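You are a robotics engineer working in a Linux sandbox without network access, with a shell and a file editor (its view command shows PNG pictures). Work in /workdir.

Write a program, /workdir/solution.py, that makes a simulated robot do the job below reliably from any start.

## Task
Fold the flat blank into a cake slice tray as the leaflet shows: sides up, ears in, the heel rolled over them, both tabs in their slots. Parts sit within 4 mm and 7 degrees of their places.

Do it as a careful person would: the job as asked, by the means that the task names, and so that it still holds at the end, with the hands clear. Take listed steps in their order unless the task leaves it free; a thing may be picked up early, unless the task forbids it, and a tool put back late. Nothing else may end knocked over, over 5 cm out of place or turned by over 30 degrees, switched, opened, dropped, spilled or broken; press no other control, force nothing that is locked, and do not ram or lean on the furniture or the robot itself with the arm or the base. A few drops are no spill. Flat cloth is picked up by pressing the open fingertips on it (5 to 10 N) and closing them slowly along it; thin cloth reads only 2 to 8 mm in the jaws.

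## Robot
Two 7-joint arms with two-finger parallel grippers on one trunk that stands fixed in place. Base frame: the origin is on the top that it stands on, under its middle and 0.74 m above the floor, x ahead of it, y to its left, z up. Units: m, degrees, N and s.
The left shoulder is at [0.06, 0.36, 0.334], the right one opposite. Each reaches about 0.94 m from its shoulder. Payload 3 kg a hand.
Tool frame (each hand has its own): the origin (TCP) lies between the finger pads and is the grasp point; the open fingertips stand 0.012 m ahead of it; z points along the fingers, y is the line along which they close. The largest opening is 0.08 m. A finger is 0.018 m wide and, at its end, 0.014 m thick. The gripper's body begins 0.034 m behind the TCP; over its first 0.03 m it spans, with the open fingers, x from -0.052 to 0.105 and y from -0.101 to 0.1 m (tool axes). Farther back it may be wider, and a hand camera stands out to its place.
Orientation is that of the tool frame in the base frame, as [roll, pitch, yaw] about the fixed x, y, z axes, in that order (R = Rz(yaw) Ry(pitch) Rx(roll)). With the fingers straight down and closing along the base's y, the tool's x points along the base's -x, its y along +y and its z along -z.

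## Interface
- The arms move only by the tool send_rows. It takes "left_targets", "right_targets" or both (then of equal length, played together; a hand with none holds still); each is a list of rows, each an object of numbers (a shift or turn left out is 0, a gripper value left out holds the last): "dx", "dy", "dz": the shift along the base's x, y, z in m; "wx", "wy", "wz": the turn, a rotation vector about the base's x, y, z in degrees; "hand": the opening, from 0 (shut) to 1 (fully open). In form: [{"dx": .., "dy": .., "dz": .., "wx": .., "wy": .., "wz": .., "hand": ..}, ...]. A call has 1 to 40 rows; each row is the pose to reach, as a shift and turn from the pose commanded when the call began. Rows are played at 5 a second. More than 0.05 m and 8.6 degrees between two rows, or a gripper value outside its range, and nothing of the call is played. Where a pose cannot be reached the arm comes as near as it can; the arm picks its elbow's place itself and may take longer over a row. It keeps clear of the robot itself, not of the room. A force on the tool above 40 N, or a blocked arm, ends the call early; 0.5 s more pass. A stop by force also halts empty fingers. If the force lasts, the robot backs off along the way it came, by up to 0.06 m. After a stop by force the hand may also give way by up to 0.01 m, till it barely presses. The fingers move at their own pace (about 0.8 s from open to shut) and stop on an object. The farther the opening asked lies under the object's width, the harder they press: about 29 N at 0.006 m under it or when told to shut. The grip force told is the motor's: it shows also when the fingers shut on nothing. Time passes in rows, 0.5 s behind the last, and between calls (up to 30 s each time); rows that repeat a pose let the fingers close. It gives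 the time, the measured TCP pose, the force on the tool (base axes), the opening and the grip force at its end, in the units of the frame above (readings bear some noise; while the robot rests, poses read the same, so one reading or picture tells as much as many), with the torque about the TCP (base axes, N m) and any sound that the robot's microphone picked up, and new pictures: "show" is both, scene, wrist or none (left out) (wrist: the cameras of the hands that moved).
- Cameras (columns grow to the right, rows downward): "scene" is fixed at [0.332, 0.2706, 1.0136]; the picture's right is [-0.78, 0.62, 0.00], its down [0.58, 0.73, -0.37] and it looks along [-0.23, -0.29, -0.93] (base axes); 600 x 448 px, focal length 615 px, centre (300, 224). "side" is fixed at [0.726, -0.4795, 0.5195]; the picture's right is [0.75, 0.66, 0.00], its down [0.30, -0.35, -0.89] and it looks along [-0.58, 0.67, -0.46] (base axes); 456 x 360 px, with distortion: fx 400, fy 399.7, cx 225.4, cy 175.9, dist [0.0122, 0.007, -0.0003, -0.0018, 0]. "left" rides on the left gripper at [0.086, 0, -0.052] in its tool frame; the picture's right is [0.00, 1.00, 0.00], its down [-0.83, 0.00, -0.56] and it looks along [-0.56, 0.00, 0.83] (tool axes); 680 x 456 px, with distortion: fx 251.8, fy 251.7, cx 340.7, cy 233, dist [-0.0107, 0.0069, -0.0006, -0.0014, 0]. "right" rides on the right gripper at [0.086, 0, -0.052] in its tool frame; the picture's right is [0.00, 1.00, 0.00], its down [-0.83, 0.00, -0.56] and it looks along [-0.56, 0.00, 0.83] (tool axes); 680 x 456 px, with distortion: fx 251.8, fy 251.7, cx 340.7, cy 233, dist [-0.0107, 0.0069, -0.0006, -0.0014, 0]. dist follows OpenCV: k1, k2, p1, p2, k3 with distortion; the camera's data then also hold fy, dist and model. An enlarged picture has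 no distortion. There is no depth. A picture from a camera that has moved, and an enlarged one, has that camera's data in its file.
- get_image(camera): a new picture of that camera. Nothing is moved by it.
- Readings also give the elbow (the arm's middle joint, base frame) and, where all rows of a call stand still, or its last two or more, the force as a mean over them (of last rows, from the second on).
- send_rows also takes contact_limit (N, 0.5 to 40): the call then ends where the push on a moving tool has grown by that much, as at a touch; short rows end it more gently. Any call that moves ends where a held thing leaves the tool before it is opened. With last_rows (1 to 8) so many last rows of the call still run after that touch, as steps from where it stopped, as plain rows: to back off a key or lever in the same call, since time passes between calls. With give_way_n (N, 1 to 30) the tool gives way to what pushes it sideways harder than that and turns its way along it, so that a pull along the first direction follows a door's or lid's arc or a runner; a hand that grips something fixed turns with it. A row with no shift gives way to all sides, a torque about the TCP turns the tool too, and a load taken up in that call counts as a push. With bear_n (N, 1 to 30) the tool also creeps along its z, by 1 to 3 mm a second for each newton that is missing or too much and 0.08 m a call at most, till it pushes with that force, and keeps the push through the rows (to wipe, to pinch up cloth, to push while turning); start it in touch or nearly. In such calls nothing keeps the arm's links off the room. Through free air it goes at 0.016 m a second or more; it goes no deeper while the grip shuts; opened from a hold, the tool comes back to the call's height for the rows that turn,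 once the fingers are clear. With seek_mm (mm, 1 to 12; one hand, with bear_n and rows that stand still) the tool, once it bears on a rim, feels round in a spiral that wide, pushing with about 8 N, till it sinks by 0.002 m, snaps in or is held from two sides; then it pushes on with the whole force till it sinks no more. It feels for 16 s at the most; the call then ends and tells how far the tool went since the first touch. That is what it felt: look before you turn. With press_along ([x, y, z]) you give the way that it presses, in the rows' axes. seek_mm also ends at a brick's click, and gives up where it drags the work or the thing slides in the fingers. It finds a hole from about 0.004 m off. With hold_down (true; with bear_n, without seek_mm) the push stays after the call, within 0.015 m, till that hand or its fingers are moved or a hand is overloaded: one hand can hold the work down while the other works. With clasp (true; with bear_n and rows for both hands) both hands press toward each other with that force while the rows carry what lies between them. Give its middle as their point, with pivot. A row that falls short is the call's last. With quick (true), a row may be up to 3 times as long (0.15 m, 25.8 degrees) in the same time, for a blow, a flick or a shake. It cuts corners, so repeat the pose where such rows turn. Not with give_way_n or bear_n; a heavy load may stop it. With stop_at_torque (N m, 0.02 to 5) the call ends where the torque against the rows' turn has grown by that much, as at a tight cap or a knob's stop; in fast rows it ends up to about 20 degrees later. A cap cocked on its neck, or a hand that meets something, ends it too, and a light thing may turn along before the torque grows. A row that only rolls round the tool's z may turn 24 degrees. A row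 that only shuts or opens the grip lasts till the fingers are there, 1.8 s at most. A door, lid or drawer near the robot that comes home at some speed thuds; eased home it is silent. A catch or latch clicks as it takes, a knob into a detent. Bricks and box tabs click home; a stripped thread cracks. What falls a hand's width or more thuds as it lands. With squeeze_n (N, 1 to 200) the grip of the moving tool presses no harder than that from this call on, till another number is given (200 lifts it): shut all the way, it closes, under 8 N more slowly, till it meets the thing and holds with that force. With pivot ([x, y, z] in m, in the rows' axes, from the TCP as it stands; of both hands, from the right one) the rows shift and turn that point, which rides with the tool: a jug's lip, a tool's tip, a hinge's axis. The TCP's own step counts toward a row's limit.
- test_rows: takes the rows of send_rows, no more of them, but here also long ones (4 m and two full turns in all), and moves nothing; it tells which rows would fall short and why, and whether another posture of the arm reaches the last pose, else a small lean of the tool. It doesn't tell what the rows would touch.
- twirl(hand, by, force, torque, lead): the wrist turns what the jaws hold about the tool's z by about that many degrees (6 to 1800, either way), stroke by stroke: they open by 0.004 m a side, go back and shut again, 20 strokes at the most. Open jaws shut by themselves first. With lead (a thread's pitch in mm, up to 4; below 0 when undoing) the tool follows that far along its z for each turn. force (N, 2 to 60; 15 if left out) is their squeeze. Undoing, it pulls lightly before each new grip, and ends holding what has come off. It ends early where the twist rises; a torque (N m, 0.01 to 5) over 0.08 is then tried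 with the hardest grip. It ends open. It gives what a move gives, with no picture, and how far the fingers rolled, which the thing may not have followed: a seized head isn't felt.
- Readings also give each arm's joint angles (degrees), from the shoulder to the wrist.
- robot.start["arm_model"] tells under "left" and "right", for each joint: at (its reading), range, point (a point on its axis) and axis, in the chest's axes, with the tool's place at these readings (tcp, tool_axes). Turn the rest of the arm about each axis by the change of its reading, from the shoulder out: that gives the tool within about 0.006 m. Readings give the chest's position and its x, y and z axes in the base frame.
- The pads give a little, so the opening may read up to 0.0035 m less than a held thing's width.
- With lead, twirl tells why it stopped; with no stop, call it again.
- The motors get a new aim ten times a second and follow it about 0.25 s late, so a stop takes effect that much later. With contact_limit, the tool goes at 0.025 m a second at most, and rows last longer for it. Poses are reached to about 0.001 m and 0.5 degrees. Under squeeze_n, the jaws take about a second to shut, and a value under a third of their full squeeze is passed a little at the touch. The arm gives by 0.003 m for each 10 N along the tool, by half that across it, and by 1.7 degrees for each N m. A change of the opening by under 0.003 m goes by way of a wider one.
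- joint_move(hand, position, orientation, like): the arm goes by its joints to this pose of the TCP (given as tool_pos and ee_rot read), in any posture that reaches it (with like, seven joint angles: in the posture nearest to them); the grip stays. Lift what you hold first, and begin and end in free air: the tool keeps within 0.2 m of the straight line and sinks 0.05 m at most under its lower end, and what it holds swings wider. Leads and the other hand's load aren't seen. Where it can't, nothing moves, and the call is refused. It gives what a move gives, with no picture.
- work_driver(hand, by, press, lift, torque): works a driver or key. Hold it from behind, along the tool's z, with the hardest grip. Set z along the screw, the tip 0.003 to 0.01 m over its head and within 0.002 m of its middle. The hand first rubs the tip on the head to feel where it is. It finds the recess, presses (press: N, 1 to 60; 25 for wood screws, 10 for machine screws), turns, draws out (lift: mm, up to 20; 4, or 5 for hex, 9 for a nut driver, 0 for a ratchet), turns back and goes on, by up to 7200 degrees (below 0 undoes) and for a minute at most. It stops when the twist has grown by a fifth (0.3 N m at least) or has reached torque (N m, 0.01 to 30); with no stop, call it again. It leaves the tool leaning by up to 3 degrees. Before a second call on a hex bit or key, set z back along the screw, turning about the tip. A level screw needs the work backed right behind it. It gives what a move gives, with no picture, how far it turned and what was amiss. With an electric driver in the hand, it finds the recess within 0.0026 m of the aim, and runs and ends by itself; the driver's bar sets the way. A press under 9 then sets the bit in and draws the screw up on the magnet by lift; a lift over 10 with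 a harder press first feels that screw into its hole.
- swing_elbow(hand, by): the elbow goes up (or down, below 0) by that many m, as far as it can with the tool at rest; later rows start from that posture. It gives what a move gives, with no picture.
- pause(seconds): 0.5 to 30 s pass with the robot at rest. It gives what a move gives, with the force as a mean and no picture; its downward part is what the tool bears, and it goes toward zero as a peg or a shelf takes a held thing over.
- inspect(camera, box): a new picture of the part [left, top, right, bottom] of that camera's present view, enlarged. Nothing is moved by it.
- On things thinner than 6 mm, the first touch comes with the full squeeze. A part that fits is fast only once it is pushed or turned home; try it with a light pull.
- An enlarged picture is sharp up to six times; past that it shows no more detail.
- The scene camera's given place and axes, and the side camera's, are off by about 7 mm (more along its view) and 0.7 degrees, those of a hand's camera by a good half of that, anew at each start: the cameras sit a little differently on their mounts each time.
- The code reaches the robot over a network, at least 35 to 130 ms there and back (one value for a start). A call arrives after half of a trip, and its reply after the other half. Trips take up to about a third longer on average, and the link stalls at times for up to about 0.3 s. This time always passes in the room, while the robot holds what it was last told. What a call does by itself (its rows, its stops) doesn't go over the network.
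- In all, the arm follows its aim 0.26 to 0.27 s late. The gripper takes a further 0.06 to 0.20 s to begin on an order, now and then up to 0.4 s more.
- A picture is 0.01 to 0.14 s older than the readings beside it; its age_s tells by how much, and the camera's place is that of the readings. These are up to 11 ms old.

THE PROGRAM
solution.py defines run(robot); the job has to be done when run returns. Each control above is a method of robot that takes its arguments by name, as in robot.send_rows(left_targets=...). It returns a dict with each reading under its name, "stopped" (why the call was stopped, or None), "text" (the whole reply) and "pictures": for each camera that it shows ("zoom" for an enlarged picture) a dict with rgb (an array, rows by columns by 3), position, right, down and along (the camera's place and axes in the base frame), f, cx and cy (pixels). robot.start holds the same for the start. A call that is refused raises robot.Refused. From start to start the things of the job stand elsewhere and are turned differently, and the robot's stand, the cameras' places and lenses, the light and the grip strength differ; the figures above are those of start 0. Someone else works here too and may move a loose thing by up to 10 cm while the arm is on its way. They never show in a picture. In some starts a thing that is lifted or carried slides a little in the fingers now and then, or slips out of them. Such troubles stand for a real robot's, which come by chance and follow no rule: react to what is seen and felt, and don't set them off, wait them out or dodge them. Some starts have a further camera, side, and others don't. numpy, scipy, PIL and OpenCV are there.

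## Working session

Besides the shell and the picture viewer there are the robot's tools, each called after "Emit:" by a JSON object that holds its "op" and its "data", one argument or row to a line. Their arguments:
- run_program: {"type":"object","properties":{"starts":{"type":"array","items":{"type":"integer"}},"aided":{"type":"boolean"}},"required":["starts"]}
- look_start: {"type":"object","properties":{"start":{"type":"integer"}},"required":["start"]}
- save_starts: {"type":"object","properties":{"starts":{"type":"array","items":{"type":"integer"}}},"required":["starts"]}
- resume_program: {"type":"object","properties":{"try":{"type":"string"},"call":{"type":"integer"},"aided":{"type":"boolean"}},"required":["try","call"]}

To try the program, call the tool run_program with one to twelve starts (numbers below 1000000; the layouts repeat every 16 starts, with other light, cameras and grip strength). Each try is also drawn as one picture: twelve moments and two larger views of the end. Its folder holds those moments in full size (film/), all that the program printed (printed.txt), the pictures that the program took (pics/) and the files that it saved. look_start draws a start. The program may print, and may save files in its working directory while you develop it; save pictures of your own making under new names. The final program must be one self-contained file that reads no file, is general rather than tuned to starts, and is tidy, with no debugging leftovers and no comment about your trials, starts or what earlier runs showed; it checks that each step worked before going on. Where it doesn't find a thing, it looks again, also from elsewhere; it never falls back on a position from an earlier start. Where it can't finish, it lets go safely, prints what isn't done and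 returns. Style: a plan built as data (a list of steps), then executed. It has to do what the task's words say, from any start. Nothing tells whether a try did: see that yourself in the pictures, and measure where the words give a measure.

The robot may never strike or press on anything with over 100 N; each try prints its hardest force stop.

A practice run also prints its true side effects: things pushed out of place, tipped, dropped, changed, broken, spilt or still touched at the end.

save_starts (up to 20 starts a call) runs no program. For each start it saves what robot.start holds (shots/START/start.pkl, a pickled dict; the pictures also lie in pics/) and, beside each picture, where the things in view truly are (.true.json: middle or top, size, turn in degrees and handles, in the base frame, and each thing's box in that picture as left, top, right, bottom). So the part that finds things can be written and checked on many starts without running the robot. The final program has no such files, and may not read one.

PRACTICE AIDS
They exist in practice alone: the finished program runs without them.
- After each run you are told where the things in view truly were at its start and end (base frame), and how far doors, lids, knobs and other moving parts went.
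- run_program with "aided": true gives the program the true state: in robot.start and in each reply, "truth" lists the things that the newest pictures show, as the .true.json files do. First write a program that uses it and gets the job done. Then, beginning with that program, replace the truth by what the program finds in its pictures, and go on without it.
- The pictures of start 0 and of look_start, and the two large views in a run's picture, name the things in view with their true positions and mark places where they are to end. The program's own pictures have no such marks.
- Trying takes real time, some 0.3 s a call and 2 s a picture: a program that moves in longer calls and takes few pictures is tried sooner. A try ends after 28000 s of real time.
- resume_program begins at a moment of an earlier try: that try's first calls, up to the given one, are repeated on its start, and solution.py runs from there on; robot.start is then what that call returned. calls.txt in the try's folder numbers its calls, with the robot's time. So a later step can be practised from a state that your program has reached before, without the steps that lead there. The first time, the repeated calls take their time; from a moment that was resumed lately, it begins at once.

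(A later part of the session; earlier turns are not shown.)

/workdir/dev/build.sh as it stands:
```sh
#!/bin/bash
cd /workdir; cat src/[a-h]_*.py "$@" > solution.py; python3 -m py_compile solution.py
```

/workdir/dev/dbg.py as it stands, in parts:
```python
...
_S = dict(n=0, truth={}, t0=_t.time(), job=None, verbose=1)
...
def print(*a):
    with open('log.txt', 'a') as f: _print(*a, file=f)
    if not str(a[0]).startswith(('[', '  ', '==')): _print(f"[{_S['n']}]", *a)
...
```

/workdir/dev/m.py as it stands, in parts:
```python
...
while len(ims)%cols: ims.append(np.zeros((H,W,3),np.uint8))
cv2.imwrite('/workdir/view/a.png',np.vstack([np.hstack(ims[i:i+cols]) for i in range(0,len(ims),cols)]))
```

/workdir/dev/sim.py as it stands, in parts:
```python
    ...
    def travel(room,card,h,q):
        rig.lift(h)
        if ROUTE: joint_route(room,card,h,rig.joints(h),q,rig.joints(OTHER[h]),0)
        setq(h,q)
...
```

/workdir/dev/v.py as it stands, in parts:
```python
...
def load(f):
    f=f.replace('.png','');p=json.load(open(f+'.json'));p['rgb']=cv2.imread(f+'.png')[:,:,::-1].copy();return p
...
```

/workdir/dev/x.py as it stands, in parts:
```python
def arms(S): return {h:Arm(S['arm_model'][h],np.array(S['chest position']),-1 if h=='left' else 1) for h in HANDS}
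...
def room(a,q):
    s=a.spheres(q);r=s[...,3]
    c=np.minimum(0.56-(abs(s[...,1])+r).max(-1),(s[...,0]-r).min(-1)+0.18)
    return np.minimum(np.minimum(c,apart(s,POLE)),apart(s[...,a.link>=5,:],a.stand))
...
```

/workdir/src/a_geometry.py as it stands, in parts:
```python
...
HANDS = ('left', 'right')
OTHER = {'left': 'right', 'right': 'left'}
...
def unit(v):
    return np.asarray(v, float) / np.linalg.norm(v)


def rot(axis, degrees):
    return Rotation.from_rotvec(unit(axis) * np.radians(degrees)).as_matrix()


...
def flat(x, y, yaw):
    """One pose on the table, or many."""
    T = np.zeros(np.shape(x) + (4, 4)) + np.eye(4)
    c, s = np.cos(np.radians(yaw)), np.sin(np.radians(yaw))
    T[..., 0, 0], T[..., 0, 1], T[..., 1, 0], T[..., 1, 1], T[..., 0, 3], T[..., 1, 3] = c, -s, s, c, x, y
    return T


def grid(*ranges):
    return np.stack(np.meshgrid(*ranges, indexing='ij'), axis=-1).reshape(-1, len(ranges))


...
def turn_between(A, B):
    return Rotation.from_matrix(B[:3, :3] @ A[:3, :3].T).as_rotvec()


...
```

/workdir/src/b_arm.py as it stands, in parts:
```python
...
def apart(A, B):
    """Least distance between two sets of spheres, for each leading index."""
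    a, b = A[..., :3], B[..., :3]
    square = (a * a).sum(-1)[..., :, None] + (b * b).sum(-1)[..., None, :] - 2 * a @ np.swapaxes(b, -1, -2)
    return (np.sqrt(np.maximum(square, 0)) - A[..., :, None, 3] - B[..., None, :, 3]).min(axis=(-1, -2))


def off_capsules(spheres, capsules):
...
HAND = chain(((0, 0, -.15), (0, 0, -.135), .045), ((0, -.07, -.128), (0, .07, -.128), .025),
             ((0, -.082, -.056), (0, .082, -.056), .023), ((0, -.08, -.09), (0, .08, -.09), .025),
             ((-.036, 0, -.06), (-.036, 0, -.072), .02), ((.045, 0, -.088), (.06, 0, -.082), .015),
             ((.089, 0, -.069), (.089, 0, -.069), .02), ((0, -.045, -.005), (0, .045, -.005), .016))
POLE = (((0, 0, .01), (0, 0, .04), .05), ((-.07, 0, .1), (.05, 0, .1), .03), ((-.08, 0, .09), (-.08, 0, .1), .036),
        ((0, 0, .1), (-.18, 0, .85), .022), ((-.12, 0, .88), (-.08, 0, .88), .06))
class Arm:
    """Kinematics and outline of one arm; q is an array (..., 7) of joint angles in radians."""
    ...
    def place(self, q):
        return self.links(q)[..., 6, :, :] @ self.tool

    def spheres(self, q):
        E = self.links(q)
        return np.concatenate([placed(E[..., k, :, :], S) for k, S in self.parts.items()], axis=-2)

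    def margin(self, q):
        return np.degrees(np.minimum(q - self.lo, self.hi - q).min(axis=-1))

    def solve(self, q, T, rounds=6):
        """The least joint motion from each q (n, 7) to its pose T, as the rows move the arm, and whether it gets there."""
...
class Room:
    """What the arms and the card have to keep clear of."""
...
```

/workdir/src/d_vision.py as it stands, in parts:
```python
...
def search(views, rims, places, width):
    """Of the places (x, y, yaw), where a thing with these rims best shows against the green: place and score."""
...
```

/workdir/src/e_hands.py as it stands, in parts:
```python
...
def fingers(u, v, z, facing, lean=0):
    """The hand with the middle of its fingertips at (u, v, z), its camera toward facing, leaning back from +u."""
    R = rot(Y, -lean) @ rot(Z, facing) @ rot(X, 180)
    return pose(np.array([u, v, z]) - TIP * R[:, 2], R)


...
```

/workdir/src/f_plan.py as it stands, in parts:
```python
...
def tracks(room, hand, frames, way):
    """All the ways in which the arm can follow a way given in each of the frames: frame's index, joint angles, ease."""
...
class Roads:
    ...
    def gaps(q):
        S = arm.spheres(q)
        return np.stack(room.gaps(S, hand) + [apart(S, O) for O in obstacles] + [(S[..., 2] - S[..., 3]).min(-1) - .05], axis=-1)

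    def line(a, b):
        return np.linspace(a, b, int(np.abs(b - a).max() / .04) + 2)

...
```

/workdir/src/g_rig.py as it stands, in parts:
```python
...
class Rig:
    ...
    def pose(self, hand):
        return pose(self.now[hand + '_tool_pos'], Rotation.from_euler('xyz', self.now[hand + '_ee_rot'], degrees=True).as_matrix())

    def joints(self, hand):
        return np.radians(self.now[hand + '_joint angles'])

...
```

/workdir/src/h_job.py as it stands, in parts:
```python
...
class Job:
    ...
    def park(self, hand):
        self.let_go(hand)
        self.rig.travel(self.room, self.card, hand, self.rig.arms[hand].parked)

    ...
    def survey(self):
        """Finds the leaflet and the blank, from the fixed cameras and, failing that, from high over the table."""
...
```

```bash
cd /workdir; head -c 2500 runs/046_start7/printed.txt; echo; echo ....; head -c 1500 runs/047_start7/printed.txt; echo; tail -40 runs/047_start7/solution.py; cat dev/xp.sh; grep -h "REFUSED" runs/0[5-6]*/log.txt | cut -c1-260
```

```text
right hand would fall short: row 15, 16, 17, 18, 19, 20, 21, 22, 23, 24 (row 15: the arm would meet the robot's body; short by 0.012 m and 4.0 degrees; no clear posture reaches the last pose from here) ['stopped', 'text', 'right hand would fall short', 'truth', 'pictures']
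r 15 24 [0.16 0.22 0.06] 157 {'ostand': 20, 'other': 27} 18 the arm would meet the robot's body
r 12 23 [0.18 0.2  0.11] -140 {'ostand': 28, 'other': 46} 50 the arm would meet the robot's body
r 16 23 [0.15 0.23 0.11] -91 {'ostand': 31, 'other': 3} 58 the arm would meet the other arm
r 17 24 [0.22 0.28 0.11] 149 {'ostand': 1, 'other': -7} 14 the arm would meet the other arm
r 15 25 [0.23 0.25 0.06] -140 {'ostand': 31, 'other': 46} 61 the arm would meet the robot's body
r 16 25 [0.22 0.26 0.06] -95 {'ostand': 31, 'other': 48} 58 the arm would meet the robot's body
r 17 24 [0.08 0.02 0.11] 149 {'pole': -28} 0 the arm would meet the robot's body
r 21 24 [0.03 0.01 0.11] -140 {'pole': -31} 12 the arm would meet the robot's body
r 16 25 [0.1  0.03 0.06] -95 {'pole': -16} 18 the arm would meet the robot's body
r 14 20 [0.11 0.1  0.05] 150 {'pole': -18} 7 the arm would meet the robot's body
r 19 19 [0.05 0.1  0.11] -140 {'pole': -37} 28 ok
r 19 19 [0.05 0.1  0.03] -69 {'pole': -29} 32 ok
r 18 25 [ 0.11 -0.05  0.05] 148 {'pole': -30} 4 the arm would meet the robot's body
r 21 24 [ 0.08 -0.08  0.11] -140 {'pole': -11} 0 the arm would meet the robot's body
r 17 25 [ 0.12 -0.04  0.05] -92 {'pole': -14} 6 the arm would meet the robot's body
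r 22 37 [ 0.16 -0.14  0.06] 160 {} 0 joint 1, 4 at its end (1 is at the shoulder)
r 20 36 [ 0.16 -0.13  0.11] -140 {} 0 joint 4 at its end (1 is at the shoulder)
r 20 36 [ 0.16 -0.13  0.11] -101 {} 0 joint 4 at its end (1 is at the shoulder)
r 25 34 [ 0.2  -0.2   0.05] 146 {'own': 2, 'self': 34} 0 joint 4 at its end (1 is at the shoulder)
r 25 34 [ 0.2  -0.2   0.05] -140 {} 0 joint 4 at its end (1 is at the shoulder)
r 21 33 [ 0.21 -0.16  0.11] -95 {} 0 joint 4 at its end (1 is at the shoulder)

....
== [99] turn the left ear in t 4
[99] setup ears_ways of 1: None t 4
[99] setup ears_ways of 30133: ease 20 val 11 [0.37  0.232] 70 tip left 90 [[-38, 3, 27, 159, -4, 19, -117], [80, 31, -19, 114, 16, 38, 71]] t 20
[99] leg right u 0.165 f 0 steps 14 to [0.407 0.237] 155 q [38, 21, 24, 131, -17, 30, 35]
  [100] join l n0 p -138.2 -93.0 223.7 F -0.2 -0.4 -0.4 g 79.8 q [-31, -14, 36, 147, -17, 53, -4] dq 1
  [101] join l n0 p -74.2 -123.5 457.8 F 0.4 -0.2 -0.1 g 79.8 q [0, -40, 0, 135, 0, 85, 0] dq 0
  [102] join r n0 p 205.5 -0.1 90.2 F -0.0 0.9 -0.4 g 0.0 q [38, 17, 25, 139, -16, 27, 36] dq 1
[103] fit 0.4214 0.2172 -140.0 moved [ 1.233 -0.396] -0.0 folds [58 56 0 0 0 0 0] agree 0.54 stray 0.00 doubt 0.7 0.7 0.2 | err 1.9 -0.3 -0.0 true [59 58 0 0 0 0 0]
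  [104] send r n4 p 205.4 -0.4 19.3 F -0.7 0.2 -0.2 g 79.9
  [105] send r n6 p 164.6 0.1 19.1 F -0.3 0.4 0.0 g 79.9
  [106] send r n5 p 164.8 0.0 18.9 F 0.5 0.1 1.1 g 15.9
  [107] send r n29 p 100.9 -147.8 19.9 F 0.3 0.2 -1.3 g 15.8 TEXT ["right hand out of reach, approached as far as the arm can: row 24 (row 24: the arm would meet the robot's body; short by 0.004 m and 2.0 degrees)"]
turn the left ear in: the right hand falls short of its way
  [108] send r n5 p 100.8 -147.8 20.0 F -0.3 -0.5 -0.5 g 80.1
  [109] send r n3 p 101.0 -147.6 27.5 F 0.2 -0.1 0.3 g 80.1 TEXT ["right hand out of reach, approached as far as the arm can: row 1 (row 1: the arm would meet the robot's body; short by 0.016 m and 0.0 degrees)"]
letting go: 
_leaf = find_leaflet
def find_leaflet(views):
    T, s = _leaf(views); print(f"[{_S['n']}] leaflet {T[:2, 3]} {yaw_of(T):.0f} score {s:.2f}"); return T, s
_fc = find_card
def find_card(views, card):
    p, s = _fc(views, card); print(f"[{_S['n']}] find_card {p} score {s:.2f}"); return p, s
_leg = Job.leg
def _dleg(self, route, spots):
    r = _leg(self, route, spots); print(f"[{_S['n']}] leg {r[0]} u {r[1][0, 3]:.3f} f {yaw_of(r[1]):.0f} steps {len(r[3])} to {r[3][-1][:2, 3]} {yaw_of(r[3][-1]):.0f} q {np.degrees(r[2][0]).round().astype(int).tolist()}"); return r
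Job.leg = _dleg
_init = Job.__init__
def _dinit(self, robot):
    _S['job'] = self; _init(self, robot)
Job.__init__ = _dinit

import pickle as _p, base64 as _b
def _wrap(i, name, step):
    def f(job, *a):
        print(f"== [{_S['n']}] {name} t {_t.time() - _S['t0']:.0f}"); _S['ang'] = i >= 7
        su = job.setup and dict(vars(job.setup), ways=job.setup.ways.__name__)
        st = dict(at=i, n=_S['n'], state=job.card.state, loose=job.loose, gripping=job.gripping, setup=su, leaflet=job.room.leaflet, table=job.room.table,
                  mounts=job.rig.mounts, now={k: v for k, v in job.rig.now.items() if k not in ('pictures', 'truth', 'text')})
        open(f"state_{_S['n']:03d}.txt", 'w').write(_b.b64encode(_p.dumps(st)).decode())
        return step(job, *a)
    return f
PLAN = [(n, _wrap(i, n, s), a, b) for i, (n, s, a, b) in enumerate(PLAN)]
def _resume(robot, code):
    st = _p.loads(_b.b64decode(code))
    class R:
        start = dict(st['now'], pictures=dict.fromkeys(st['mounts']))
        def __getattr__(self, k): return getattr(robot, k)
    job = Job(R()); job.card.state[:] = st['state']; job.loose = st['loose']; job.gripping = st['gripping']; job.room.leaflet = st['leaflet']; job.room.table = st['table']; job.rig.mounts = st['mounts']
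    if st['setup']:
        job.setup = Setup.__new__(Setup); vars(job.setup).update(st['setup'], ways=globals()[st['setup']['ways']])
    _S['n'] = st['n']; return job, st['at']

_CODE = 'gASV5RAAAAAAAAB9lCiMAmF0lEsEjAFulEtjjAVzdGF0ZZSMFm51bXB5Ll9jb3JlLm11bHRpYXJyYXmUjAxfcmVjb25zdHJ1Y3SUk5SMBW51bXB5lIwHbmRhcnJheZSTlEsAhZRDAWKUh5RSlChLAUsKhZRoB4wFZHR5cGWUk5SMAmY4lImIh5RSlChLA4wBPJROTk5K/////0r/////SwB0lGKJQ1Ca7cRrKwzbP1kTcnzh3cs/MSryDgd/YcBs1Gi6T5VNQLactGMFgEtAYX2bYBSO0L75yodRxfLZvtg13ha6/uC+DjC7z6HP3L6KRAcOfAbZvpR0lGKMBWxvb3NllGgGaAlLAIWUaAuHlFKUKEsBSweFlGgTiUM4AAAAAAAAAEAAAAAAAAAAQPyp8dJNYlA//Knx0k1iUD/8qfHSTWJQP/yp8dJNYlA//Knx0k1iUD+UdJRijAhncmlwcGluZ5ROjAVzZXR1cJR9lCiMBHdheXOUjApzaWRlc193YXlzlIwFdmFsdWWUaASMBnNjYWxhcpSTlGgTQwjw4N4LDpqRP5SGlFKUjARlYXNllGgmaBNDCBM06opplpM/lIaUUpSMBWZyYW1llGgGaAlLAIWUaAuHlFKUKEsBSwRLBIaUaBOJQ4Cm7a10/5vov/jpEBlOdOQ/AAAAAAAAAAB7ZDNqswbbP/jpEBlOdOS/pu2tdP+b6L8AAAAAAAAAAC5YHKnu9ss/AAAAAAAAAAAAAAAAAAAAAAAAAAAAAPA/AAAAAAAAAAAAAAAAAAAAAAAAAAAAAAAAAAAAAAAAAAAAAAAAAADwP5R0lGKMBmZhY2luZ5RKpv///4wIcG9zdHVyZXOUfZQojAVyaWdodJRoBmgJSwCFlGgLh5RSlChLAUsHhZRoE4lDOCkXZnDv9vY/J1cwh7Xd0T+GYn5J4cLbv+jDLl7ggANAFK+karnG0D9K9TwFnKDdP0kYu2yPZ9k/lHSUYowEbGVmdJRoBmgJSwCFlGgLh5RSlChLAUsHhZRoE4lDOKLVQPlS1PC/tJ0abvchwT+IT1WUeZj0P2rUhVgcQQZAiuL3aQxj2r/h+UGsfP7VP46kHdDrSdC/lHSUYnWMA3RpcJRoOIwEaGVlbJRoP3WMB2xlYWZsZXSUaAZoCUsAhZRoC4eUUpQoSwFLBEsEhpRoE4lDgNkPdy3I/e8/F/ONOtHTl78AAAAAAAAAAAKOUEZvy9o/F/ONOtHTlz/ZD3ctyP3vPwAAAAAAAAAAd7HkF0t+wb8AAAAAAAAAAAAAAAAAAAAAAAAAAAAA8D8AAAAAAAAAAAAAAAAAAAAAAAAAAAAAAAAAAAAAAAAAAAAAAAAAAPA/lHSUYowFdGFibGWUXZQoR7+keuFHrhR7aCZoE0MI5bUo4xDm4z+UhpRSlGWMBm1vdW50c5R9lCiMBXNjZW5llGgGaAlLAIWUaAuHlFKUKEsBSwaFlGgTiUMwV5jTjAaZTr8o0PNhD3pqv4Qsq1M00GI/sSiGx5X64T+fMKfuYabOv9724uCR+8I/lHSUYowFcmlnaHSUaAZoCUsAhZRoC4eUUpQoSwFLBoWUaBOJQzAQGI/yJlhdP0GVpqiUqne/1wnNNd0HUT8PpyWU8X7QP2LycTg47rQ/6g5GHKbpsz+UdJRijARsZWZ0lGgGaAlLAIWUaAuHlFKUKEsBSwaFlGgTiUMwvSpcr9o4bD8v/lsjwEhxv0qwDV8To0m/CuwXC4aT3D//JodJuAqxv9DXI7isHOK/lHSUYowEc2lkZZRoBmgJSwCFlGgLh5RSlChLAUsGhZRoE4lDMIkctdynjmQ/+cIRoNJOWj9l+6CGyftEv9xm43ZftMC/AJTzu2AGzz/DeX6y8ATAP5R0lGJ1jANub3eUfZQojAdzdG9wcGVklE6MBHRpbWWUR0BmxmZmZmZmjA1sZWZ0X3Rvb2xfcG9zlF2UKEc/2txdY4hllUc/znOB19v0iEc/ufVZs9B8hWWMC2xlZnRfZWVfcm90lF2UKEdAZnMzMzMzM0c/uZmZmZmZmkdAYDMzMzMzM2WMDWxlZnRfZnRfZm9yY2WUXZQoR7/JmZmZmZmaRz/TMzMzMzMzRz/jMzMzMzMzZYwRbGVmdF93cmlzdF90b3JxdWWUXZQoR7+keuFHrhR7R7+UeuFHrhR7R7+keuFHrhR7ZYwPbGVmdF9maW5nZXJ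fZ2FwlEc/tG3F1jiGWYwPbGVmdF9ncmlwX2ZvcmNllEc/uZmZmZmZmowRbGVmdF9qb2ludCBhbmdsZXOUXZQoR8BP8zMzMzMzR0AoZmZmZmZmR0BSzMzMzMzNR0BjxmZmZmZmR8BBJmZmZmZmR0A1zMzMzMzNR8AczMzMzMzNZYwKbGVmdF9lbGJvd5RdlChHP8XZf2K2rn1HP9oEGJN0vGpHP+RvaURnOB1ljA5yaWdodF90b29sX3Bvc5RdlChHP89cKPXCj1xHP8QiaAnUlRhHP7oCdSVGCqZljAxyaWdodF9lZV9yb3SUXZQoR8BmfMzMzMzNRz/JmZmZmZmaR8BegAAAAAAAZYwOcmlnaHRfZnRfZm9yY2WUXZQoR7/JmZmZmZmaR7/zMzMzMzMzR7/TMzMzMzMzZYwScmlnaHRfd3Jpc3RfdG9ycXVllF2UKEcAAAAAAAAAAEc/lHrhR64Ue0e/hHrhR64Ue2WMEHJpZ2h0X2Zpbmdlcl9nYXCURwAAAAAAAAAAjBByaWdodF9ncmlwX2ZvcmNllEdAM7MzMzMzM4wScmlnaHRfam9pbnQgYW5nbGVzlF2UKEdAVKZmZmZmZkdANkzMzMzMzUfAJ2ZmZmZmZkdAX9mZmZmZmkdAIMzMzMzMzUdAPszMzMzMzUdAGgAAAAAAAGWMC3JpZ2h0X2VsYm93lF2UKEc/ujbi6xxDLUe/xZFocrAgxUc/4xQSBbwBo2WMDmNoZXN0IHBvc2l0aW9ulF2UKEeAAAAAAAAAAEcAAAAAAAAAAEc/1WHk92X9i2WMCmNoZXN0IGF4ZXOUXZQoXZQoRz/wAAAAAAAARz8aNuLrHEMtRwAAAAAAAAAAZV2UKEe/Gjbi6xxDLUc/8AAAAAAAAEcAAAAAAAAAAGVdlChHAAAAAAAAAABHAAAAAAAAAABHP/AAAAAAAABlZYwJYXJtX21vZGVslH2UKGhkfZQojAJhdJRdlChHQAb1wo9cKPZHv+4UeuFHrhRHv+MzMzMzMzNHQF7wAAAAAABHv4R64UeuFHtHQEyXCj1wo9dHQAI9cKPXCj1ljAVyYW5nZZRdlChdlChHwGSAAAAAAABHQGSAAAAAAABlXZQoR8BYwAAAAAAAR0BYwAAAAAAAZV2UKEfAZIAAAAAAAEdAZIAAAAAAAGVdlChHQBgAAAAAAABHQGXAAAAAAABlXZQoR8BkgAAAAAAAR0BkgAAAAAAAZV2UKEfAQIAAAAAAAEdAZmAAAAAAAGVdlChHwGogAAAAAABHQF3AAAAAAABlZYwFcG9pbnSUXZQoXZQoRz+uuFHrhR64Rz/XCj1wo9cKRwAAAAAAAAAAZV2UKEc/rrhR64UeuEc/1wo9cKPXCkcAAAAAAAAAAGVdlChHP6wOvt+kP+ZHP9cPJ7sv7FdHP9Q5WBBiTdNlXZQoRz/Bkwvg3tKJRz/W2RaHKwIMRz/UTqSowVTKZV2UKEc/4CQLeANG3Ec/1enhsImgJ0c/xtxdY4hllWVdlChHP+AkC3gDRtxHP9Xp4bCJoCdHP8bcXWOIZZVlXZQoRz/i9B8hLXcyRz/VsImgJ1JURz+yVGCqZML4ZWWMBGF4aXOUXZQoXZQoRwAAAAAAAAAARwAAAAAAAAAAR7/wAAAAAAAAZV2UKEc/qaa1Cw8nu0c/7/VZs9B8hUcAAAAAAAAAAGVdlChHP5Cw8nuy/sVHv0o24uscQy1Hv+//Lkjopx5lXZQoRz+kRnOB19v1Rz/v+XJHRTjvR78qNuLrHEMtZV2UKEe/6t+kP+XJHUc/oRnOB19v0kc/4Vc+qzZ6EGVdlChHP6RgqmTC+DhHP+/5ckdFOO9HAAAAAAAAAABlXZQoRwAAAAAAAAAARwAAAAAAAAAARz/wAAAAAAAAZWWMBnNsaWRlc5RdlCiJiYmJiYmJZYwDdGNwlF2UKEc/4vQfIS13Mkc/1bCJoCdSVEe/nRTjvNNahmWMCXRvb2xfYXhlc5RdlChdlChHv/AAAAAAAABHAAAAAAAAAABHAAAAAAAAAABlXZQoRwAAAAAAAAAARz/wAAAAAAAARwAAAAAAAAAAZV2UKEcAAAAAAAAAAEcAAAAAAAAAAEe/8AAAAAAAAGVldWhdfZQoaJxdlChHQDD9cKPXCj1HQCDHrhR64UhHQBfCj1wo9cNHQF0xR64UeuFHv/DMzMzMzM1HQEtx64UeuFJHQDd4UeuFHrhlaJ5dlChdlChHwGSAAAAAAABHQGSAAAAAAABlXZQoR8BYwAAAAAAAR0BYwAAAAAAAZV2UKEfAZIAAAAAAAEdAZIAAAAAAAGVdlChHQBgAAAAAAABHQGXAAAAAAABlXZQoR8BkgAAAAAAAR0BkgAAAAAAAZV2UKEfAQIAAAAAAAEdAZmA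AAAAAAGVdlChHwGogAAAAAABHQF3AAAAAAABlZWinXZQoXZQoRz+uuFHrhR64R7/XCj1wo9cKRwAAAAAAAAAAZV2UKEc/rrhR64UeuEe/1wo9cKPXCkcAAAAAAAAAAGVdlChHP7qmTC+De0pHv9YtDlYEGJNHP9QDRtxdY4hlXZQoRz/G8AaNuLrHR7/UJAt4A0bcRz/TPqs2eg+RZV2UKEc/4F41P3ztkUe/xgQYk3S8akc/wtq59Vmz0GVdlChHP+BeNT987ZFHv8YEGJN0vGpHP8LaufVZs9BlXZQoRz/i801qFh5PR7/BiTdLxqfwRz+kojOcDr7gZWVosF2UKF2UKEcAAAAAAAAAAEcAAAAAAAAAAEc/8AAAAAAAAGVdlChHv9KzZ6D5CWxHP+6a1Cw8nu1HAAAAAAAAAABlXZQoRz/B2yLQ5WBCRz+lz6rNnoPkRz/vqFh5Pdl/ZV2UKEe/2N0vGp++d0c/7XtKIznA7Ec/juy/sVtXP2VdlChHP+gCdSVGCqZHP9TZ6D5CWu5Hv+JoCdSVGCtlXZQoR7/ZfBvaURnORz/tWoWHk92YRz8aNuLrHEMtZV2UKEcAAAAAAAAAAEcAAAAAAAAAAEe/8AAAAAAAAGVlaLldlCiJiYmJiYmJZWi7XZQoRz/i801qFh5PR7/BiTdLxqfwR7+ukP+XJHRUZWi9XZQoXZQoR7/wAAAAAAAARz8aNuLrHEMtRwAAAAAAAAAAZV2UKEc/Gjbi6xxDLUc/8AAAAAAAAEcAAAAAAAAAAGVdlChHAAAAAAAAAABHAAAAAAAAAABHv/AAAAAAAABlZXV1jC5sZWZ0IGpvaW50cyBhbGxvdyBhIHR1cm4gYWJvdXQgdGhlIHRvb2wncyB6IG9mlF2UKEdAbMAAAAAAAEcAAAAAAAAAAGWML3JpZ2h0IGpvaW50cyBhbGxvdyBhIHR1cm4gYWJvdXQgdGhlIHRvb2wncyB6IG9mlF2UKEdAUYAAAAAAAEfARAAAAAAAAGWMBXRha2VulIwAlIwPbGVmdF9tZWFuIGZvcmNllF2UKEfACeuFHrhR7EdABVwo9cKPXEdAN3rhR64Ue2WMEHJpZ2h0X21lYW4gZm9yY2WUXZQoR7/4zMzMzMzNRz/wKPXCj1wpR7+UeuFHrhR7ZXV1Lg=='
_run = run
def run(robot): _run(robot, *_resume(robot, _CODE))
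ATTEMPTS = 1
#!/bin/bash
# xp.sh RUN STATECALL X.py: experiment(job) from a saved state, with the readings of the resumed call
cd /workdir; f=$(ls runs/$1*/state_$(printf %03d $2).txt | head -1)
printf "\n_CODE = '%s'\ndef run(robot):\n    job, at = _resume(robot, _CODE); job.rig.now.update({k: v for k, v in robot.start.items() if k != 'pictures'}); _S['ang'] = 1; _S['n'] = ${4:-$2}; experiment(job)\n" "$(cat $f)" > /tmp/res.py
dev/build.sh dev/dbg.py $3 /tmp/res.py; echo $f
REFUSED joint_move was refused: it found no way there; nothing moved {'left': [84, 7, -10, 133, 0, 40, -61], 'right': [2, -10, 0, 130, 0, 60, 2]} left [79.0, 28.0, -5.0, 111.0, 4.0, 41.0, -138.0] [ 0.226 -0.239  0.132]
REFUSED joint_move was refused: it found no way there; nothing moved {'left': [78, 17, -4, 123, 0, 40, -99], 'right': [2, -10, 0, 130, 0, 60, 2]} left [79.0, 28.0, -5.0, 111.0, 4.0, 41.0, -138.0] [ 0.226 -0.239  0.132]
REFUSED joint_move was refused: it found no way there; nothing moved {'left': [80, 23, -6, 117, 3, 41, -119], 'right': [2, -10, 0, 130, 0, 60, 2]} left [79.0, 28.0, -5.0, 111.0, 4.0, 41.0, -138.0] [ 0.226 -0.239  0.132]
REFUSED joint_move was refused: it found no way there; nothing moved {'left': [80, 23, -6, 117, 3, 41, -118], 'right': [0, -40, 0, 135, 0, 85, 0]} left [79.0, 28.0, -5.0, 111.0, 4.0, 41.0, -138.0] [ 0.226 -0.239  0.132]
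REFUSED joint_move was refused: it found no way there; nothing moved {'left': [80, 23, -6, 117, 3, 41, -118], 'right': [0, -40, 0, 135, 0, 85, 0]} left [79.0, 28.0, -5.0, 111.0, 4.0, 41.0, -138.0] [ 0.226 -0.239  0.132]
REFUSED joint_move was refused: it found no way there; nothing moved {'left': [80, 23, -6, 117, 3, 41, -118], 'right': [0, -40, 0, 135, 0, 85, 0]} left [79.0, 28.0, -5.0, 111.0, 4.0, 41.0, -138.0] [ 0.226 -0.239  0.132]
REFUSED joint_move was refused: it found no way there; nothing moved {'left': [26, 32, 61, 130, -40, 48, -128], 'right': [6, -20, 5, 140, 2, 60, 10]} left [18.0, 46.0, 78.0, 128.0, -57.0, 57.0, -137.0] [ 0.025 -0.161  0.162]
REFUSED joint_move was refused: it found no way there; nothing moved {'left': [23, 18, 49, 137, -24, 33, -119], 'right': [0, -40, 0, 135, 0, 85, 0]} left [21.0, 52.0, 80.0, 127.0, -55.0, 56.0, -135.0] [-0.02  -0.167  0.168]
REFUSED joint_move was refused: it found no way there; nothing moved {'left': [11, 60, 97, 127, -14, 59, -159], 'right': [0, -40, 0, 135, 0, 85, 0]} left [24.0, 57.0, 85.0, 121.0, -32.0, 62.0, -154.0] [-0.099 -0.152  0.227]
REFUSED joint_move was refused: it found no way there; nothing moved {'left': [21, 61, 90, 122, -28, 64, -158], 'right': [0, -40, 0, 135, 0, 85, 0]} left [31.0, 61.0, 82.0, 116.0, -42.0, 68.0, -158.0] [-0.104 -0.162  0.193]
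REFUSED joint_move was refused: it found no way there; nothing moved {'left': [42, 57, 74, 110, -61, 66, -159], 'right': [0, -40, 0, 135, 0, 85, 0]} left [43.0, 54.0, 71.0, 110.0, -55.0, 69.0, -150.0] [-0.079 -0.207  0.145]
REFUSED joint_move was refused: it found no way there; nothing moved {'left': [42, 57, 74, 110, -61, 66, -159], 'right': [0, -40, 0, 135, 0, 85, 0]} left [42.0, 57.0, 72.0, 111.0, -59.0, 67.0, -160.0] [-0.09  -0.209  0.136]
REFUSED joint_move was refused: it found no way there; nothing moved {'left': [42, 57, 74, 110, -61, 66, -159], 'right': [0, -40, 0, 135, 0, 85, 0]} left [41.0, 59.0, 72.0, 111.0, -59.0, 66.0, -150.0] [-0.082 -0.208  0.129]
REFUSED joint_move was refused: it found no way there; nothing moved {'left': [45, 8, 12, 112, -3, 60, 19], 'right': [-22, -24, 0, 143, 0, 62, -22]} left [72.0, 6.0, 11.0, 132.0, -2.0, 42.0, -65.0] [ 0.12  -0.156  0.202]
REFUSED joint_move was refused: it found no way there; nothing moved {'left': [56, 7, 14, 122, -3, 51, -23], 'right': [-22, -24, 0, 142, 0, 62, -22]} left [72.0, 6.0, 11.0, 132.0, -2.0, 42.0, -65.0] [ 0.12  -0.156  0.202]
REFUSED joint_move was refused: it found no way there; nothing moved {'left': [65, 6, 12, 127, -2, 46, -45], 'right': [-22, -24, 0, 142, 0, 62, -22]} left [72.0, 6.0, 11.0, 132.0, -2.0, 42.0, -65.0] [ 0.12  -0.156  0.202]
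REFUSED joint_move was refused: it found no way there; nothing moved {'left': [29, 49, 77, 121, -41, 89, 27], 'right': [0, -40, 0, 135, 0, 85, 0]} left [32.0, 69.0, 79.0, 117.0, -62.0, 87.0, 45.0] [-0.037 -0.131  0.11 ]
```

```bash
cd /workdir; cat > dev/probe.py <<'EOF'

def run(robot):
    import json
    job = Job(robot); rig, room = job.rig, job.room; _S['verbose'] = 0
    job.survey()
    rng = np.random.default_rng(int(abs(rig.now['left_tool_pos'][1]) * 1e4)); out = []
    for hand in HANDS:
        job.park(OTHER[hand]); arm = rig.arms[hand]
        F = flat(*np.c_[rng.uniform(-.12, .24, 1500), rng.uniform(-.26, .26, 1500), rng.uniform(0, 360, 1500)].T)
        o, tr, e = tracks(room, hand, F, [fingers(0, 0, .1, 0)])
        q = tr[:, 0]; g = room.gaps(arm.spheres(q), hand)[2]
        ok = (e > .012) & (g < .045); q = q[ok]
        w = 1 + 3 * (arm.place(q)[:, 0, 3] < .06); pick = rng.choice(len(q), 14, replace=False, p=w / w.sum())
        for p in sorted(q[pick], key=lambda p: (abs(p[4]) > 1.6, p[6])):
            try: rig.travel(room, job.card, hand, p)
            except Trouble as t: print('travel', t); continue
            here, n = rig.pose(hand), 0
            for _ in range(120):
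                d = unit(rng.normal(size=3) * [1, 1, .6] - [0, 0, .3]) * .0035; a = rng.normal() * .5
                poses = [pose(here[:3, 3] + d * i, rot(Z, a * i) @ here[:3, :3]) for i in range(1, 41)]
                Q, qq = [], rig.joints(hand)[None]
                for T in poses:
                    qq, there = arm.solve(qq, T)
                    if not there[0] or arm.margin(qq)[0] < 3 or T[2, 3] < .012: break
                    Q.append(qq[0])
                if len(Q) < 5 or room.gaps(arm.spheres(np.array(Q)), hand)[2].min() > -.012: continue
                rows = [dict(zip(('dx', 'dy', 'dz', 'wx', 'wy', 'wz'), map(float, [*(T - here)[:3, 3], *np.degrees(turn_between(here, T))]))) for T in poses[:len(Q)]]
                r = robot.test_rows(**{hand + '_targets': rows})
                out.append(dict(hand=hand, Q=np.round(Q, 4).tolist(), other=rig.joints(OTHER[hand]).tolist(), text=r['text'][:400])); n += 1
                if n == 14: break
    json.dump(dict(model=rig.now['arm_model'], chest=rig.now['chest position'], out=out), open('probe.json', 'w'))
    print('probes', len(out))
EOF
dev/build.sh dev/dbg.py dev/probe.py
```

```text
(no output)
```

Emit:
{"op": "run_program", "data": {
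  "starts": [3,7],
  "aided": true
}}

```text
start 3: the program ran to its end; ended at 222 s after 478 calls; force stops 0; side effects: none; picture: runs/067_start3/film.png
truly, at the start (base frame, m): cake slice blank middle [0.17, -0.032, 0.001], turned 68.0 degrees; leaflet middle [0.504, 0.01, 0.133], turned -89.0 degrees; cake slice blank inner wall middle [0.338, -0.098, 0.001], turned to -0.0 degrees (shut 90.0, open 0.0); cake slice blank left ear middle [0.228, -0.152, 0.001], turned to -0.0 degrees (shut 107.0, open 0.0); cake slice blank wall top middle [0.31, -0.087, 0.001], turned to -0.0 degrees (shut 90.0, open 0.0); cake slice blank right ear middle [0.295, 0.016, 0.001], turned to -0.0 degrees (shut 107.0, open 0.0); cake slice blank heel wall middle [0.28, -0.075, 0.001], turned to -0.0 degrees (shut 90.0, open 0.0); letter y block middle [0.15, -0.49, 0.012], turned 93.0 degrees
truly, at the end (base frame, m): cake slice blank middle [0.17, -0.032, 0.001], turned 68.0 degrees; cake slice blank right side middle [0.182, 0.025, 0.001], turned to -0.0 degrees (shut 90.0, open 0.0); cake slice blank left side middle [0.14, -0.082, 0.001], turned to -0.0 degrees (shut 90.0, open 0.0); cake slice blank right ear middle [0.295, 0.016, 0.001], turned to -0.0 degrees (shut 107.0, open 0.0); cake slice blank heel wall middle [0.28, -0.075, 0.001], turned to -0.0 degrees (shut 90.0, open 0.0); cake slice blank left ear middle [0.228, -0.152, 0.001], turned to -0.0 degrees (shut 107.0, open 0.0); cake slice blank wall top middle [0.31, -0.087, 0.001], turned to -0.0 degrees (shut 90.0, open 0.0); cake slice blank inner wall middle [0.338, -0.098, 0.001], turned to -0.0 degrees (shut 90.0, open 0.0); leaflet middle [0.504, 0.01, 0.133], turned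 -89.0 degrees
truly, parts that move: cake slice blank inner wall turns from 90 (shut) to 0 (open) degrees: -0 at the start, -0 to -0 on the way, -0 at the end; cake slice blank left ear turns from 107 (shut) to 0 (open) degrees: -0 at the start, -0 to -0 on the way, -0 at the end; cake slice blank wall top turns from 90 (shut) to 0 (open) degrees: -0 at the start, -0 to -0 on the way, -0 at the end; cake slice blank right ear turns from 107 (shut) to 0 (open) degrees: -0 at the start, -0 to -0 on the way, -0 at the end; cake slice blank heel wall turns from 90 (shut) to 0 (open) degrees: -0 at the start, -0 to -0 on the way, -0 at the end; cake slice blank right side turns from 90 (shut) to 0 (open) degrees: -0 at the start, -0 to -0 on the way, -0 at the end; cake slice blank left side turns from 90 (shut) to 0 (open) degrees: -0 at the start, -0 to -0 on the way, -0 at the end
[86] probes 392

start 7: the program ran to its end; ended at 199 s after 453 calls; force stops 0; side effects: none; picture: runs/067_start7/film.png
truly, at the start (base frame, m): cake slice blank middle [0.293, -0.001, 0.001], turned -148.0 degrees; leaflet middle [0.514, -0.135, 0.133], turned -88.0 degrees; cake slice blank left side middle [0.347, 0.021, 0.001], turned to -0.0 degrees (shut 90.0, open 0.0); cake slice blank right side middle [0.249, -0.041, 0.001], turned to -0.0 degrees (shut 90.0, open 0.0)
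truly, at the end (base frame, m): cake slice blank middle [0.293, -0.001, 0.001], turned -148.0 degrees; cake slice blank right ear middle [0.164, 0.033, 0.001], turned to -0.0 degrees (shut 107.0, open 0.0); cake slice blank heel wall middle [0.23, 0.098, 0.001], turned to -0.0 degrees (shut 90.0, open 0.0); cake slice blank wall top middle [0.212, 0.125, 0.001], turned to -0.0 degrees (shut 90.0, open 0.0); cake slice blank inner wall middle [0.196, 0.151, 0.001], turned to -0.0 degrees (shut 90.0, open 0.0); cake slice blank right side middle [0.249, -0.041, 0.001], turned to -0.0 degrees (shut 90.0, open 0.0); cake slice blank left ear middle [0.317, 0.13, 0.001], turned to -0.0 degrees (shut 107.0, open 0.0); cake slice blank left side middle [0.347, 0.021, 0.001], turned to -0.0 degrees (shut 90.0, open 0.0); leaflet middle [0.514, -0.135, 0.133], turned -88.0 degrees
truly, parts that move: cake slice blank left side turns from 90 (shut) to 0 (open) degrees: -0 at the start, -0 to -0 on the way, -0 at the end; cake slice blank right side turns from 90 (shut) to 0 (open) degrees: -0 at the start, -0 to -0 on the way, -0 at the end; cake slice blank left ear turns from 107 (shut) to 0 (open) degrees: -0 at the start, -0 to -0 on the way, -0 at the end; cake slice blank heel wall turns from 90 (shut) to 0 (open) degrees: -0 at the start, -0 to -0 on the way, -0 at the end; cake slice blank right ear turns from 107 (shut) to 0 (open) degrees: -0 at the start, -0 to -0 on the way, -0 at the end; cake slice blank wall top turns from 90 (shut) to 0 (open) degrees: -0 at the start, -0 to -0 on the way, -0 at the end; cake slice blank inner wall turns from 90 (shut) to 0 (open) degrees: -0 at the start, -0 to -0 on the way, -0 at the end
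[28] travel the left arm does not get to its posture
[75] probes 378
```

```bash
cd /workdir; cat > dev/pa.py <<'EOF'
exec(open('/workdir/dev/w.py').read())
import collections
recs=[]
for run in sorted(glob.glob('/workdir/runs/06[7-9]_start*/probe.json')):
    d=json.load(open(run));arms={h:Arm(d['model'][h],np.array(d['chest']),h) for h in HANDS};room=Room(arms);room.leaflet=flat(2,0,0)
    for o in d['out']:
        m=re.search(r'\(row (\d+): ([^;]*); short by ([\d.]+) m',o['text']);Q=np.array(o['Q'])
        if m:
            k=int(m[1])-1;f=min(float(m[3])/.0035,1)
            q=Q[k]+(Q[max(k-1,0)]-Q[k])*f;why=m[2]
        else: q=Q[-1];why='ok';k=len(Q)
        recs.append(dict(hand=o['hand'],q=q,why=why,Q=Q,k=k,arms=arms,other=np.array(o['other']),text=o['text'],short=float(m[3]) if m else 0))
names=sum([[f'{k}.{i}' for i in range(len(P))] for k,P in arms['left'].parts.items()],[])
def nearest(r,q):
    h=r['hand'];arm=r['arms'][h];S=arm.spheres(q)
    obs={f'pole{i}':[c] for i,c in enumerate(POLE)}
    for n,a in r['arms'].items():
        w='own' if n==h else 'oth'
        obs[w+'stand']=a.stand;obs[w+'foot']=a.foot
        if n!=h: obs[w+'sh']=a.shoulder
    out=[]
    for k,c in obs.items():
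        d=off_capsules(S[:,None],c)
        if k[:3]=='own': d[:arm.upper]=1
        i=d.argmin();out.append((d[i],k,names[i],S[i]))
    out.append((apart(S[:arm.upper],S[arm.wrist:]),'self','',0))
    out.append((apart(S,r['arms'][OTHER[h]].spheres(r['other'])),'other','',0))
    return sorted(out,key=lambda o:o[0])
if __name__=='__main__':
    print(collections.Counter(r['why'] for r in recs))
    G=collections.defaultdict(list)
    for r in recs:
        if 'meet' in r['why']:
            n=nearest(r,r['q'])[0];G[r['why'][-9:],n[1],n[2].split('.')[0]].append(n[0]*1000)
    for k in sorted(G): print(k,len(G[k]),np.percentile(G[k],[0,25,50,75,100]).round())
    print(collections.Counter(r['short'] for r in recs))
    print([r['text'] for r in recs if r['why']=='ok'][:2])
EOF
python3 dev/pa.py
```

```text
Counter({"the arm would meet the robot's body": 464, 'the arm would meet the other arm': 171, 'ok': 135})
("ot's body", 'othfoot', '6') 164 [-19. -11.  -6.  -3.   1.]
("ot's body", 'othsh', '4') 8 [-61. -42. -28. -17. -12.]
("ot's body", 'pole0', '6') 1 [-13. -13. -13. -13. -13.]
("ot's body", 'pole1', '6') 129 [-43. -28. -21. -14.   1.]
("ot's body", 'pole2', '6') 2 [-22. -18. -13.  -8.  -4.]
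("ot's body", 'pole3', '3') 2 [-14. -12.  -9.  -7.  -5.]
("ot's body", 'pole3', '4') 89 [-66. -32. -12.   4.  10.]
("ot's body", 'pole3', '6') 69 [-11.  -6.  -3.  -1.   5.]
('other arm', 'othfoot', '6') 61 [-19.  -7.  -1.   7.  16.]
('other arm', 'othsh', '4') 18 [-65. -54. -28. -18.   7.]
('other arm', 'othsh', '5') 72 [-9. -1.  3.  9. 15.]
('other arm', 'othsh', '6') 19 [-27. -13.  -8.  -3.   7.]
('other arm', 'pole3', '3') 1 [-6. -6. -6. -6. -6.]
Counter({0.005: 184, 0.004: 172, 0.006: 149, 0: 135, 0.003: 110, 0.007: 20})
['every row is in reach', 'every row is in reach']
```

```bash
cd /workdir; sed -i 's|f=min(float(m\[3\])/.0035,1)|f=float(m[3])/.0035|' dev/pa.py; cat > /tmp/pa2.py <<'EOF'
exec(open('/workdir/dev/pa.py').read().split("if __name__")[0])
import matplotlib; matplotlib.use('Agg'); import matplotlib.pyplot as plt
fig,ax=plt.subplots(2,3,figsize=(15,9))
for r in recs:
    if 'meet' not in r['why']: continue
    n=nearest(r,r['q']);a=n[0];body='body' in r['why'];s=1 if r['hand']=='left' else -1
    if a[1] in('othfoot','othsh'):
        p=a[3][:3]-r['arms'][OTHER[r['hand']]].points[0]*[1,1,0];p[1]*=s
        rad=np.hypot(*p[:2])-a[3][3];c={'6':'b','5':'g','4':'r'}[a[2][0]]
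        ax[0,0].plot(rad,p[2],c+('o' if body else 'x'),ms=4)
        if body and c=='b': ax[0,1].plot(np.degrees(np.arctan2(p[1],p[0])),rad,'o',ms=4,c=plt.cm.jet(p[2]/.25));ax[0,2].plot(int(a[2][2:]),a[0],'o',ms=4,c=plt.cm.jet(p[2]/.25))
        if not body: ax[1,0].plot(np.degrees(np.arctan2(p[1],p[0])),rad,'o',ms=4,c=plt.cm.jet(p[2]/.45))
    elif a[1].startswith('pole') and body:
        p=a[3];e=unit([-.18,0,.75]);d=p[:3]-[0,0,.1];rad=np.linalg.norm(d-(d@e)*e)-p[3];c={'6':'b','5':'g','4':'r','3':'k'}[a[2][0]]
        ax[1,1].plot(rad,p[2],c+'o',ms=4)
        ax[1,2].plot(p[0],p[1],c+'o',ms=4)
for a,t in zip(ax.ravel(),['rad,z other base (o body, x arm)','bearing,rad body','sphere idx, gap','bearing,rad arm','pole rad,z','xy']): a.set_title(t);a.grid()
plt.tight_layout();plt.savefig('/workdir/view/a.png',dpi=80)
print(HAND.round(3).tolist())
EOF
python3 /tmp/pa2.py | cut -c1-1200
```

```text
Traceback (most recent call last):
  File "/tmp/pa2.py", line 2, in <module>
    import matplotlib; matplotlib.use('Agg'); import matplotlib.pyplot as plt
    ^^^^^^^^^^^^^^^^^
ModuleNotFoundError: No module named 'matplotlib'
```

View /workdir/view/a.png

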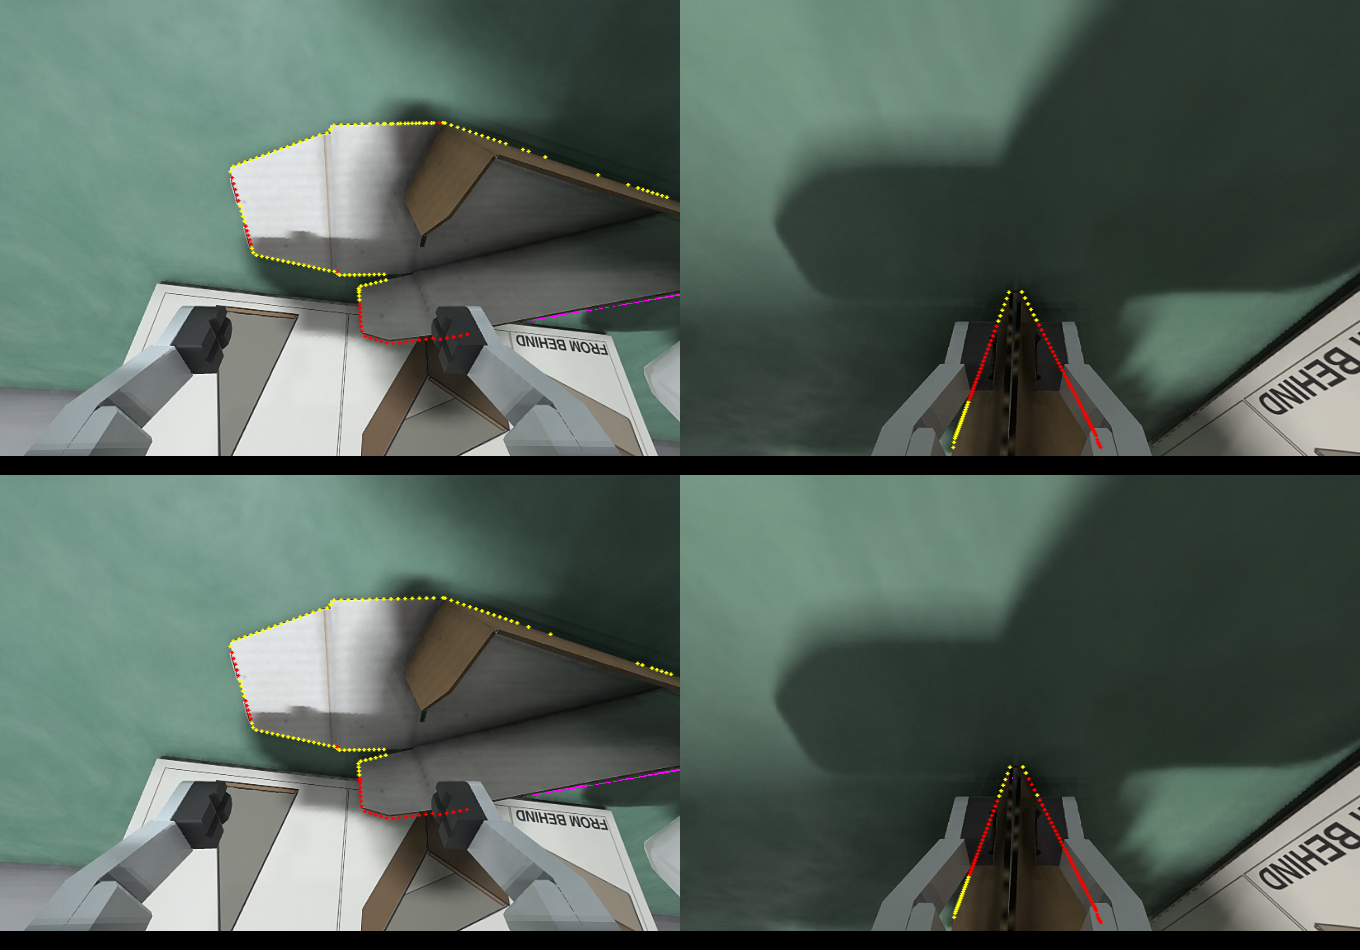

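```bash
cd /workdir; cat > /tmp/pa2.py <<'EOF'
exec(open('/workdir/dev/pa.py').read().split("if __name__")[0])
img=np.full((760,1260,3),255,np.uint8)
P=[('rad,z base (o body, x arm)',(.04,.16),(0,.5)),('bearing,rad body',(0,180),(.09,.14)),('sphere idx, gap',(0,36),(-.02,.02)),('bearing,rad arm',(0,180),(.04,.16)),('pole rad,z',(-.03,.08),(0,.6)),('pole x,y',(-.2,.2),(-.2,.2))]
def plot(k,x,y,c,cross=False):
    _,(a,b),(d,e)=P[k];u=int(k%3*420+30+(x-a)/(b-a)*370);v=int(k//3*380+350-(y-d)/(e-d)*330)
    cv2.drawMarker(img,(u,v),c,cv2.MARKER_TILTED_CROSS,7) if cross else cv2.circle(img,(u,v),2,c,-1)
for k,(t,(a,b),(d,e)) in enumerate(P):
    x0,y0=k%3*420+30,k//3*380+20
    for i in range(5): cv2.line(img,(x0+i*370//4,y0),(x0+i*370//4,y0+330),(220,)*3);cv2.line(img,(x0,y0+i*330//4),(x0+370,y0+i*330//4),(220,)*3)
    cv2.putText(img,f'{t} x{a}..{b} y{d}..{e}',(x0,y0-5),0,.42,(0,0,0))
jet=lambda f:tuple(map(int,cv2.applyColorMap(np.uint8([[np.clip(f,0,1)*255]]),cv2.COLORMAP_JET)[0,0]))
C={'6':(255,0,0),'5':(0,160,0),'4':(0,0,255),'3':(0,0,0)}
for r in recs:
    if 'meet' not in r['why']: continue
    n=nearest(r,r['q']);a=n[0];body='body' in r['why'];s=1 if r['hand']=='left' else -1
    if a[1] in('othfoot','othsh'):
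        p=a[3][:3]-r['arms'][OTHER[r['hand']]].points[0]*[1,1,0];p[1]*=s
        rad=np.hypot(*p[:2])-a[3][3];c=C[a[2][0]];b=np.degrees(np.arctan2(p[1],p[0]))
        plot(0,rad,p[2],c,not body)
        if body and a[2][0]=='6': plot(1,b,rad,jet(p[2]/.2));plot(2,int(a[2][2:]),a[0],jet(p[2]/.2))
        if not body: plot(3,b,rad,jet(p[2]/.45))
    elif a[1].startswith('pole') and body:
        p=a[3];e=unit([-.18,0,.75]);d=p[:3]-[0,0,.1];rad=np.linalg.norm(d-(d@e)*e)-p[3];c=C[a[2][0]]
        plot(4,rad,p[2],c);plot(5,p[0],p[1],c)
cv2.imwrite('/workdir/view/a.png',img)
EOF
python3 /tmp/pa2.py | cut -c1-1200; python3 dev/pa.py | head -14
```

```text
Counter({"the arm would meet the robot's body": 464, 'the arm would meet the other arm': 171, 'ok': 135})
("ot's body", 'othfoot', '6') 164 [-19. -10.  -5.  -2.   2.]
("ot's body", 'othsh', '4') 8 [-60. -41. -28. -17. -11.]
("ot's body", 'pole0', '6') 1 [-11. -11. -11. -11. -11.]
("ot's body", 'pole1', '6') 129 [-43. -28. -21. -13.   2.]
("ot's body", 'pole2', '6') 2 [-22. -17. -12.  -7.  -2.]
("ot's body", 'pole3', '3') 2 [-13. -11.  -9.  -7.  -5.]
("ot's body", 'pole3', '4') 89 [-66. -31. -12.   5.  10.]
("ot's body", 'pole3', '6') 69 [-11.  -5.  -2.   0.   7.]
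('other arm', 'othfoot', '6') 60 [-18.  -6.  -1.   8.  16.]
('other arm', 'othsh', '4') 19 [-63. -51. -24. -17.   7.]
('other arm', 'othsh', '5') 72 [-8. -0.  4. 10. 16.]
('other arm', 'othsh', '6') 19 [-25. -13.  -8.  -1.   9.]
('other arm', 'pole3', '3') 1 [-4. -4. -4. -4. -4.]
```

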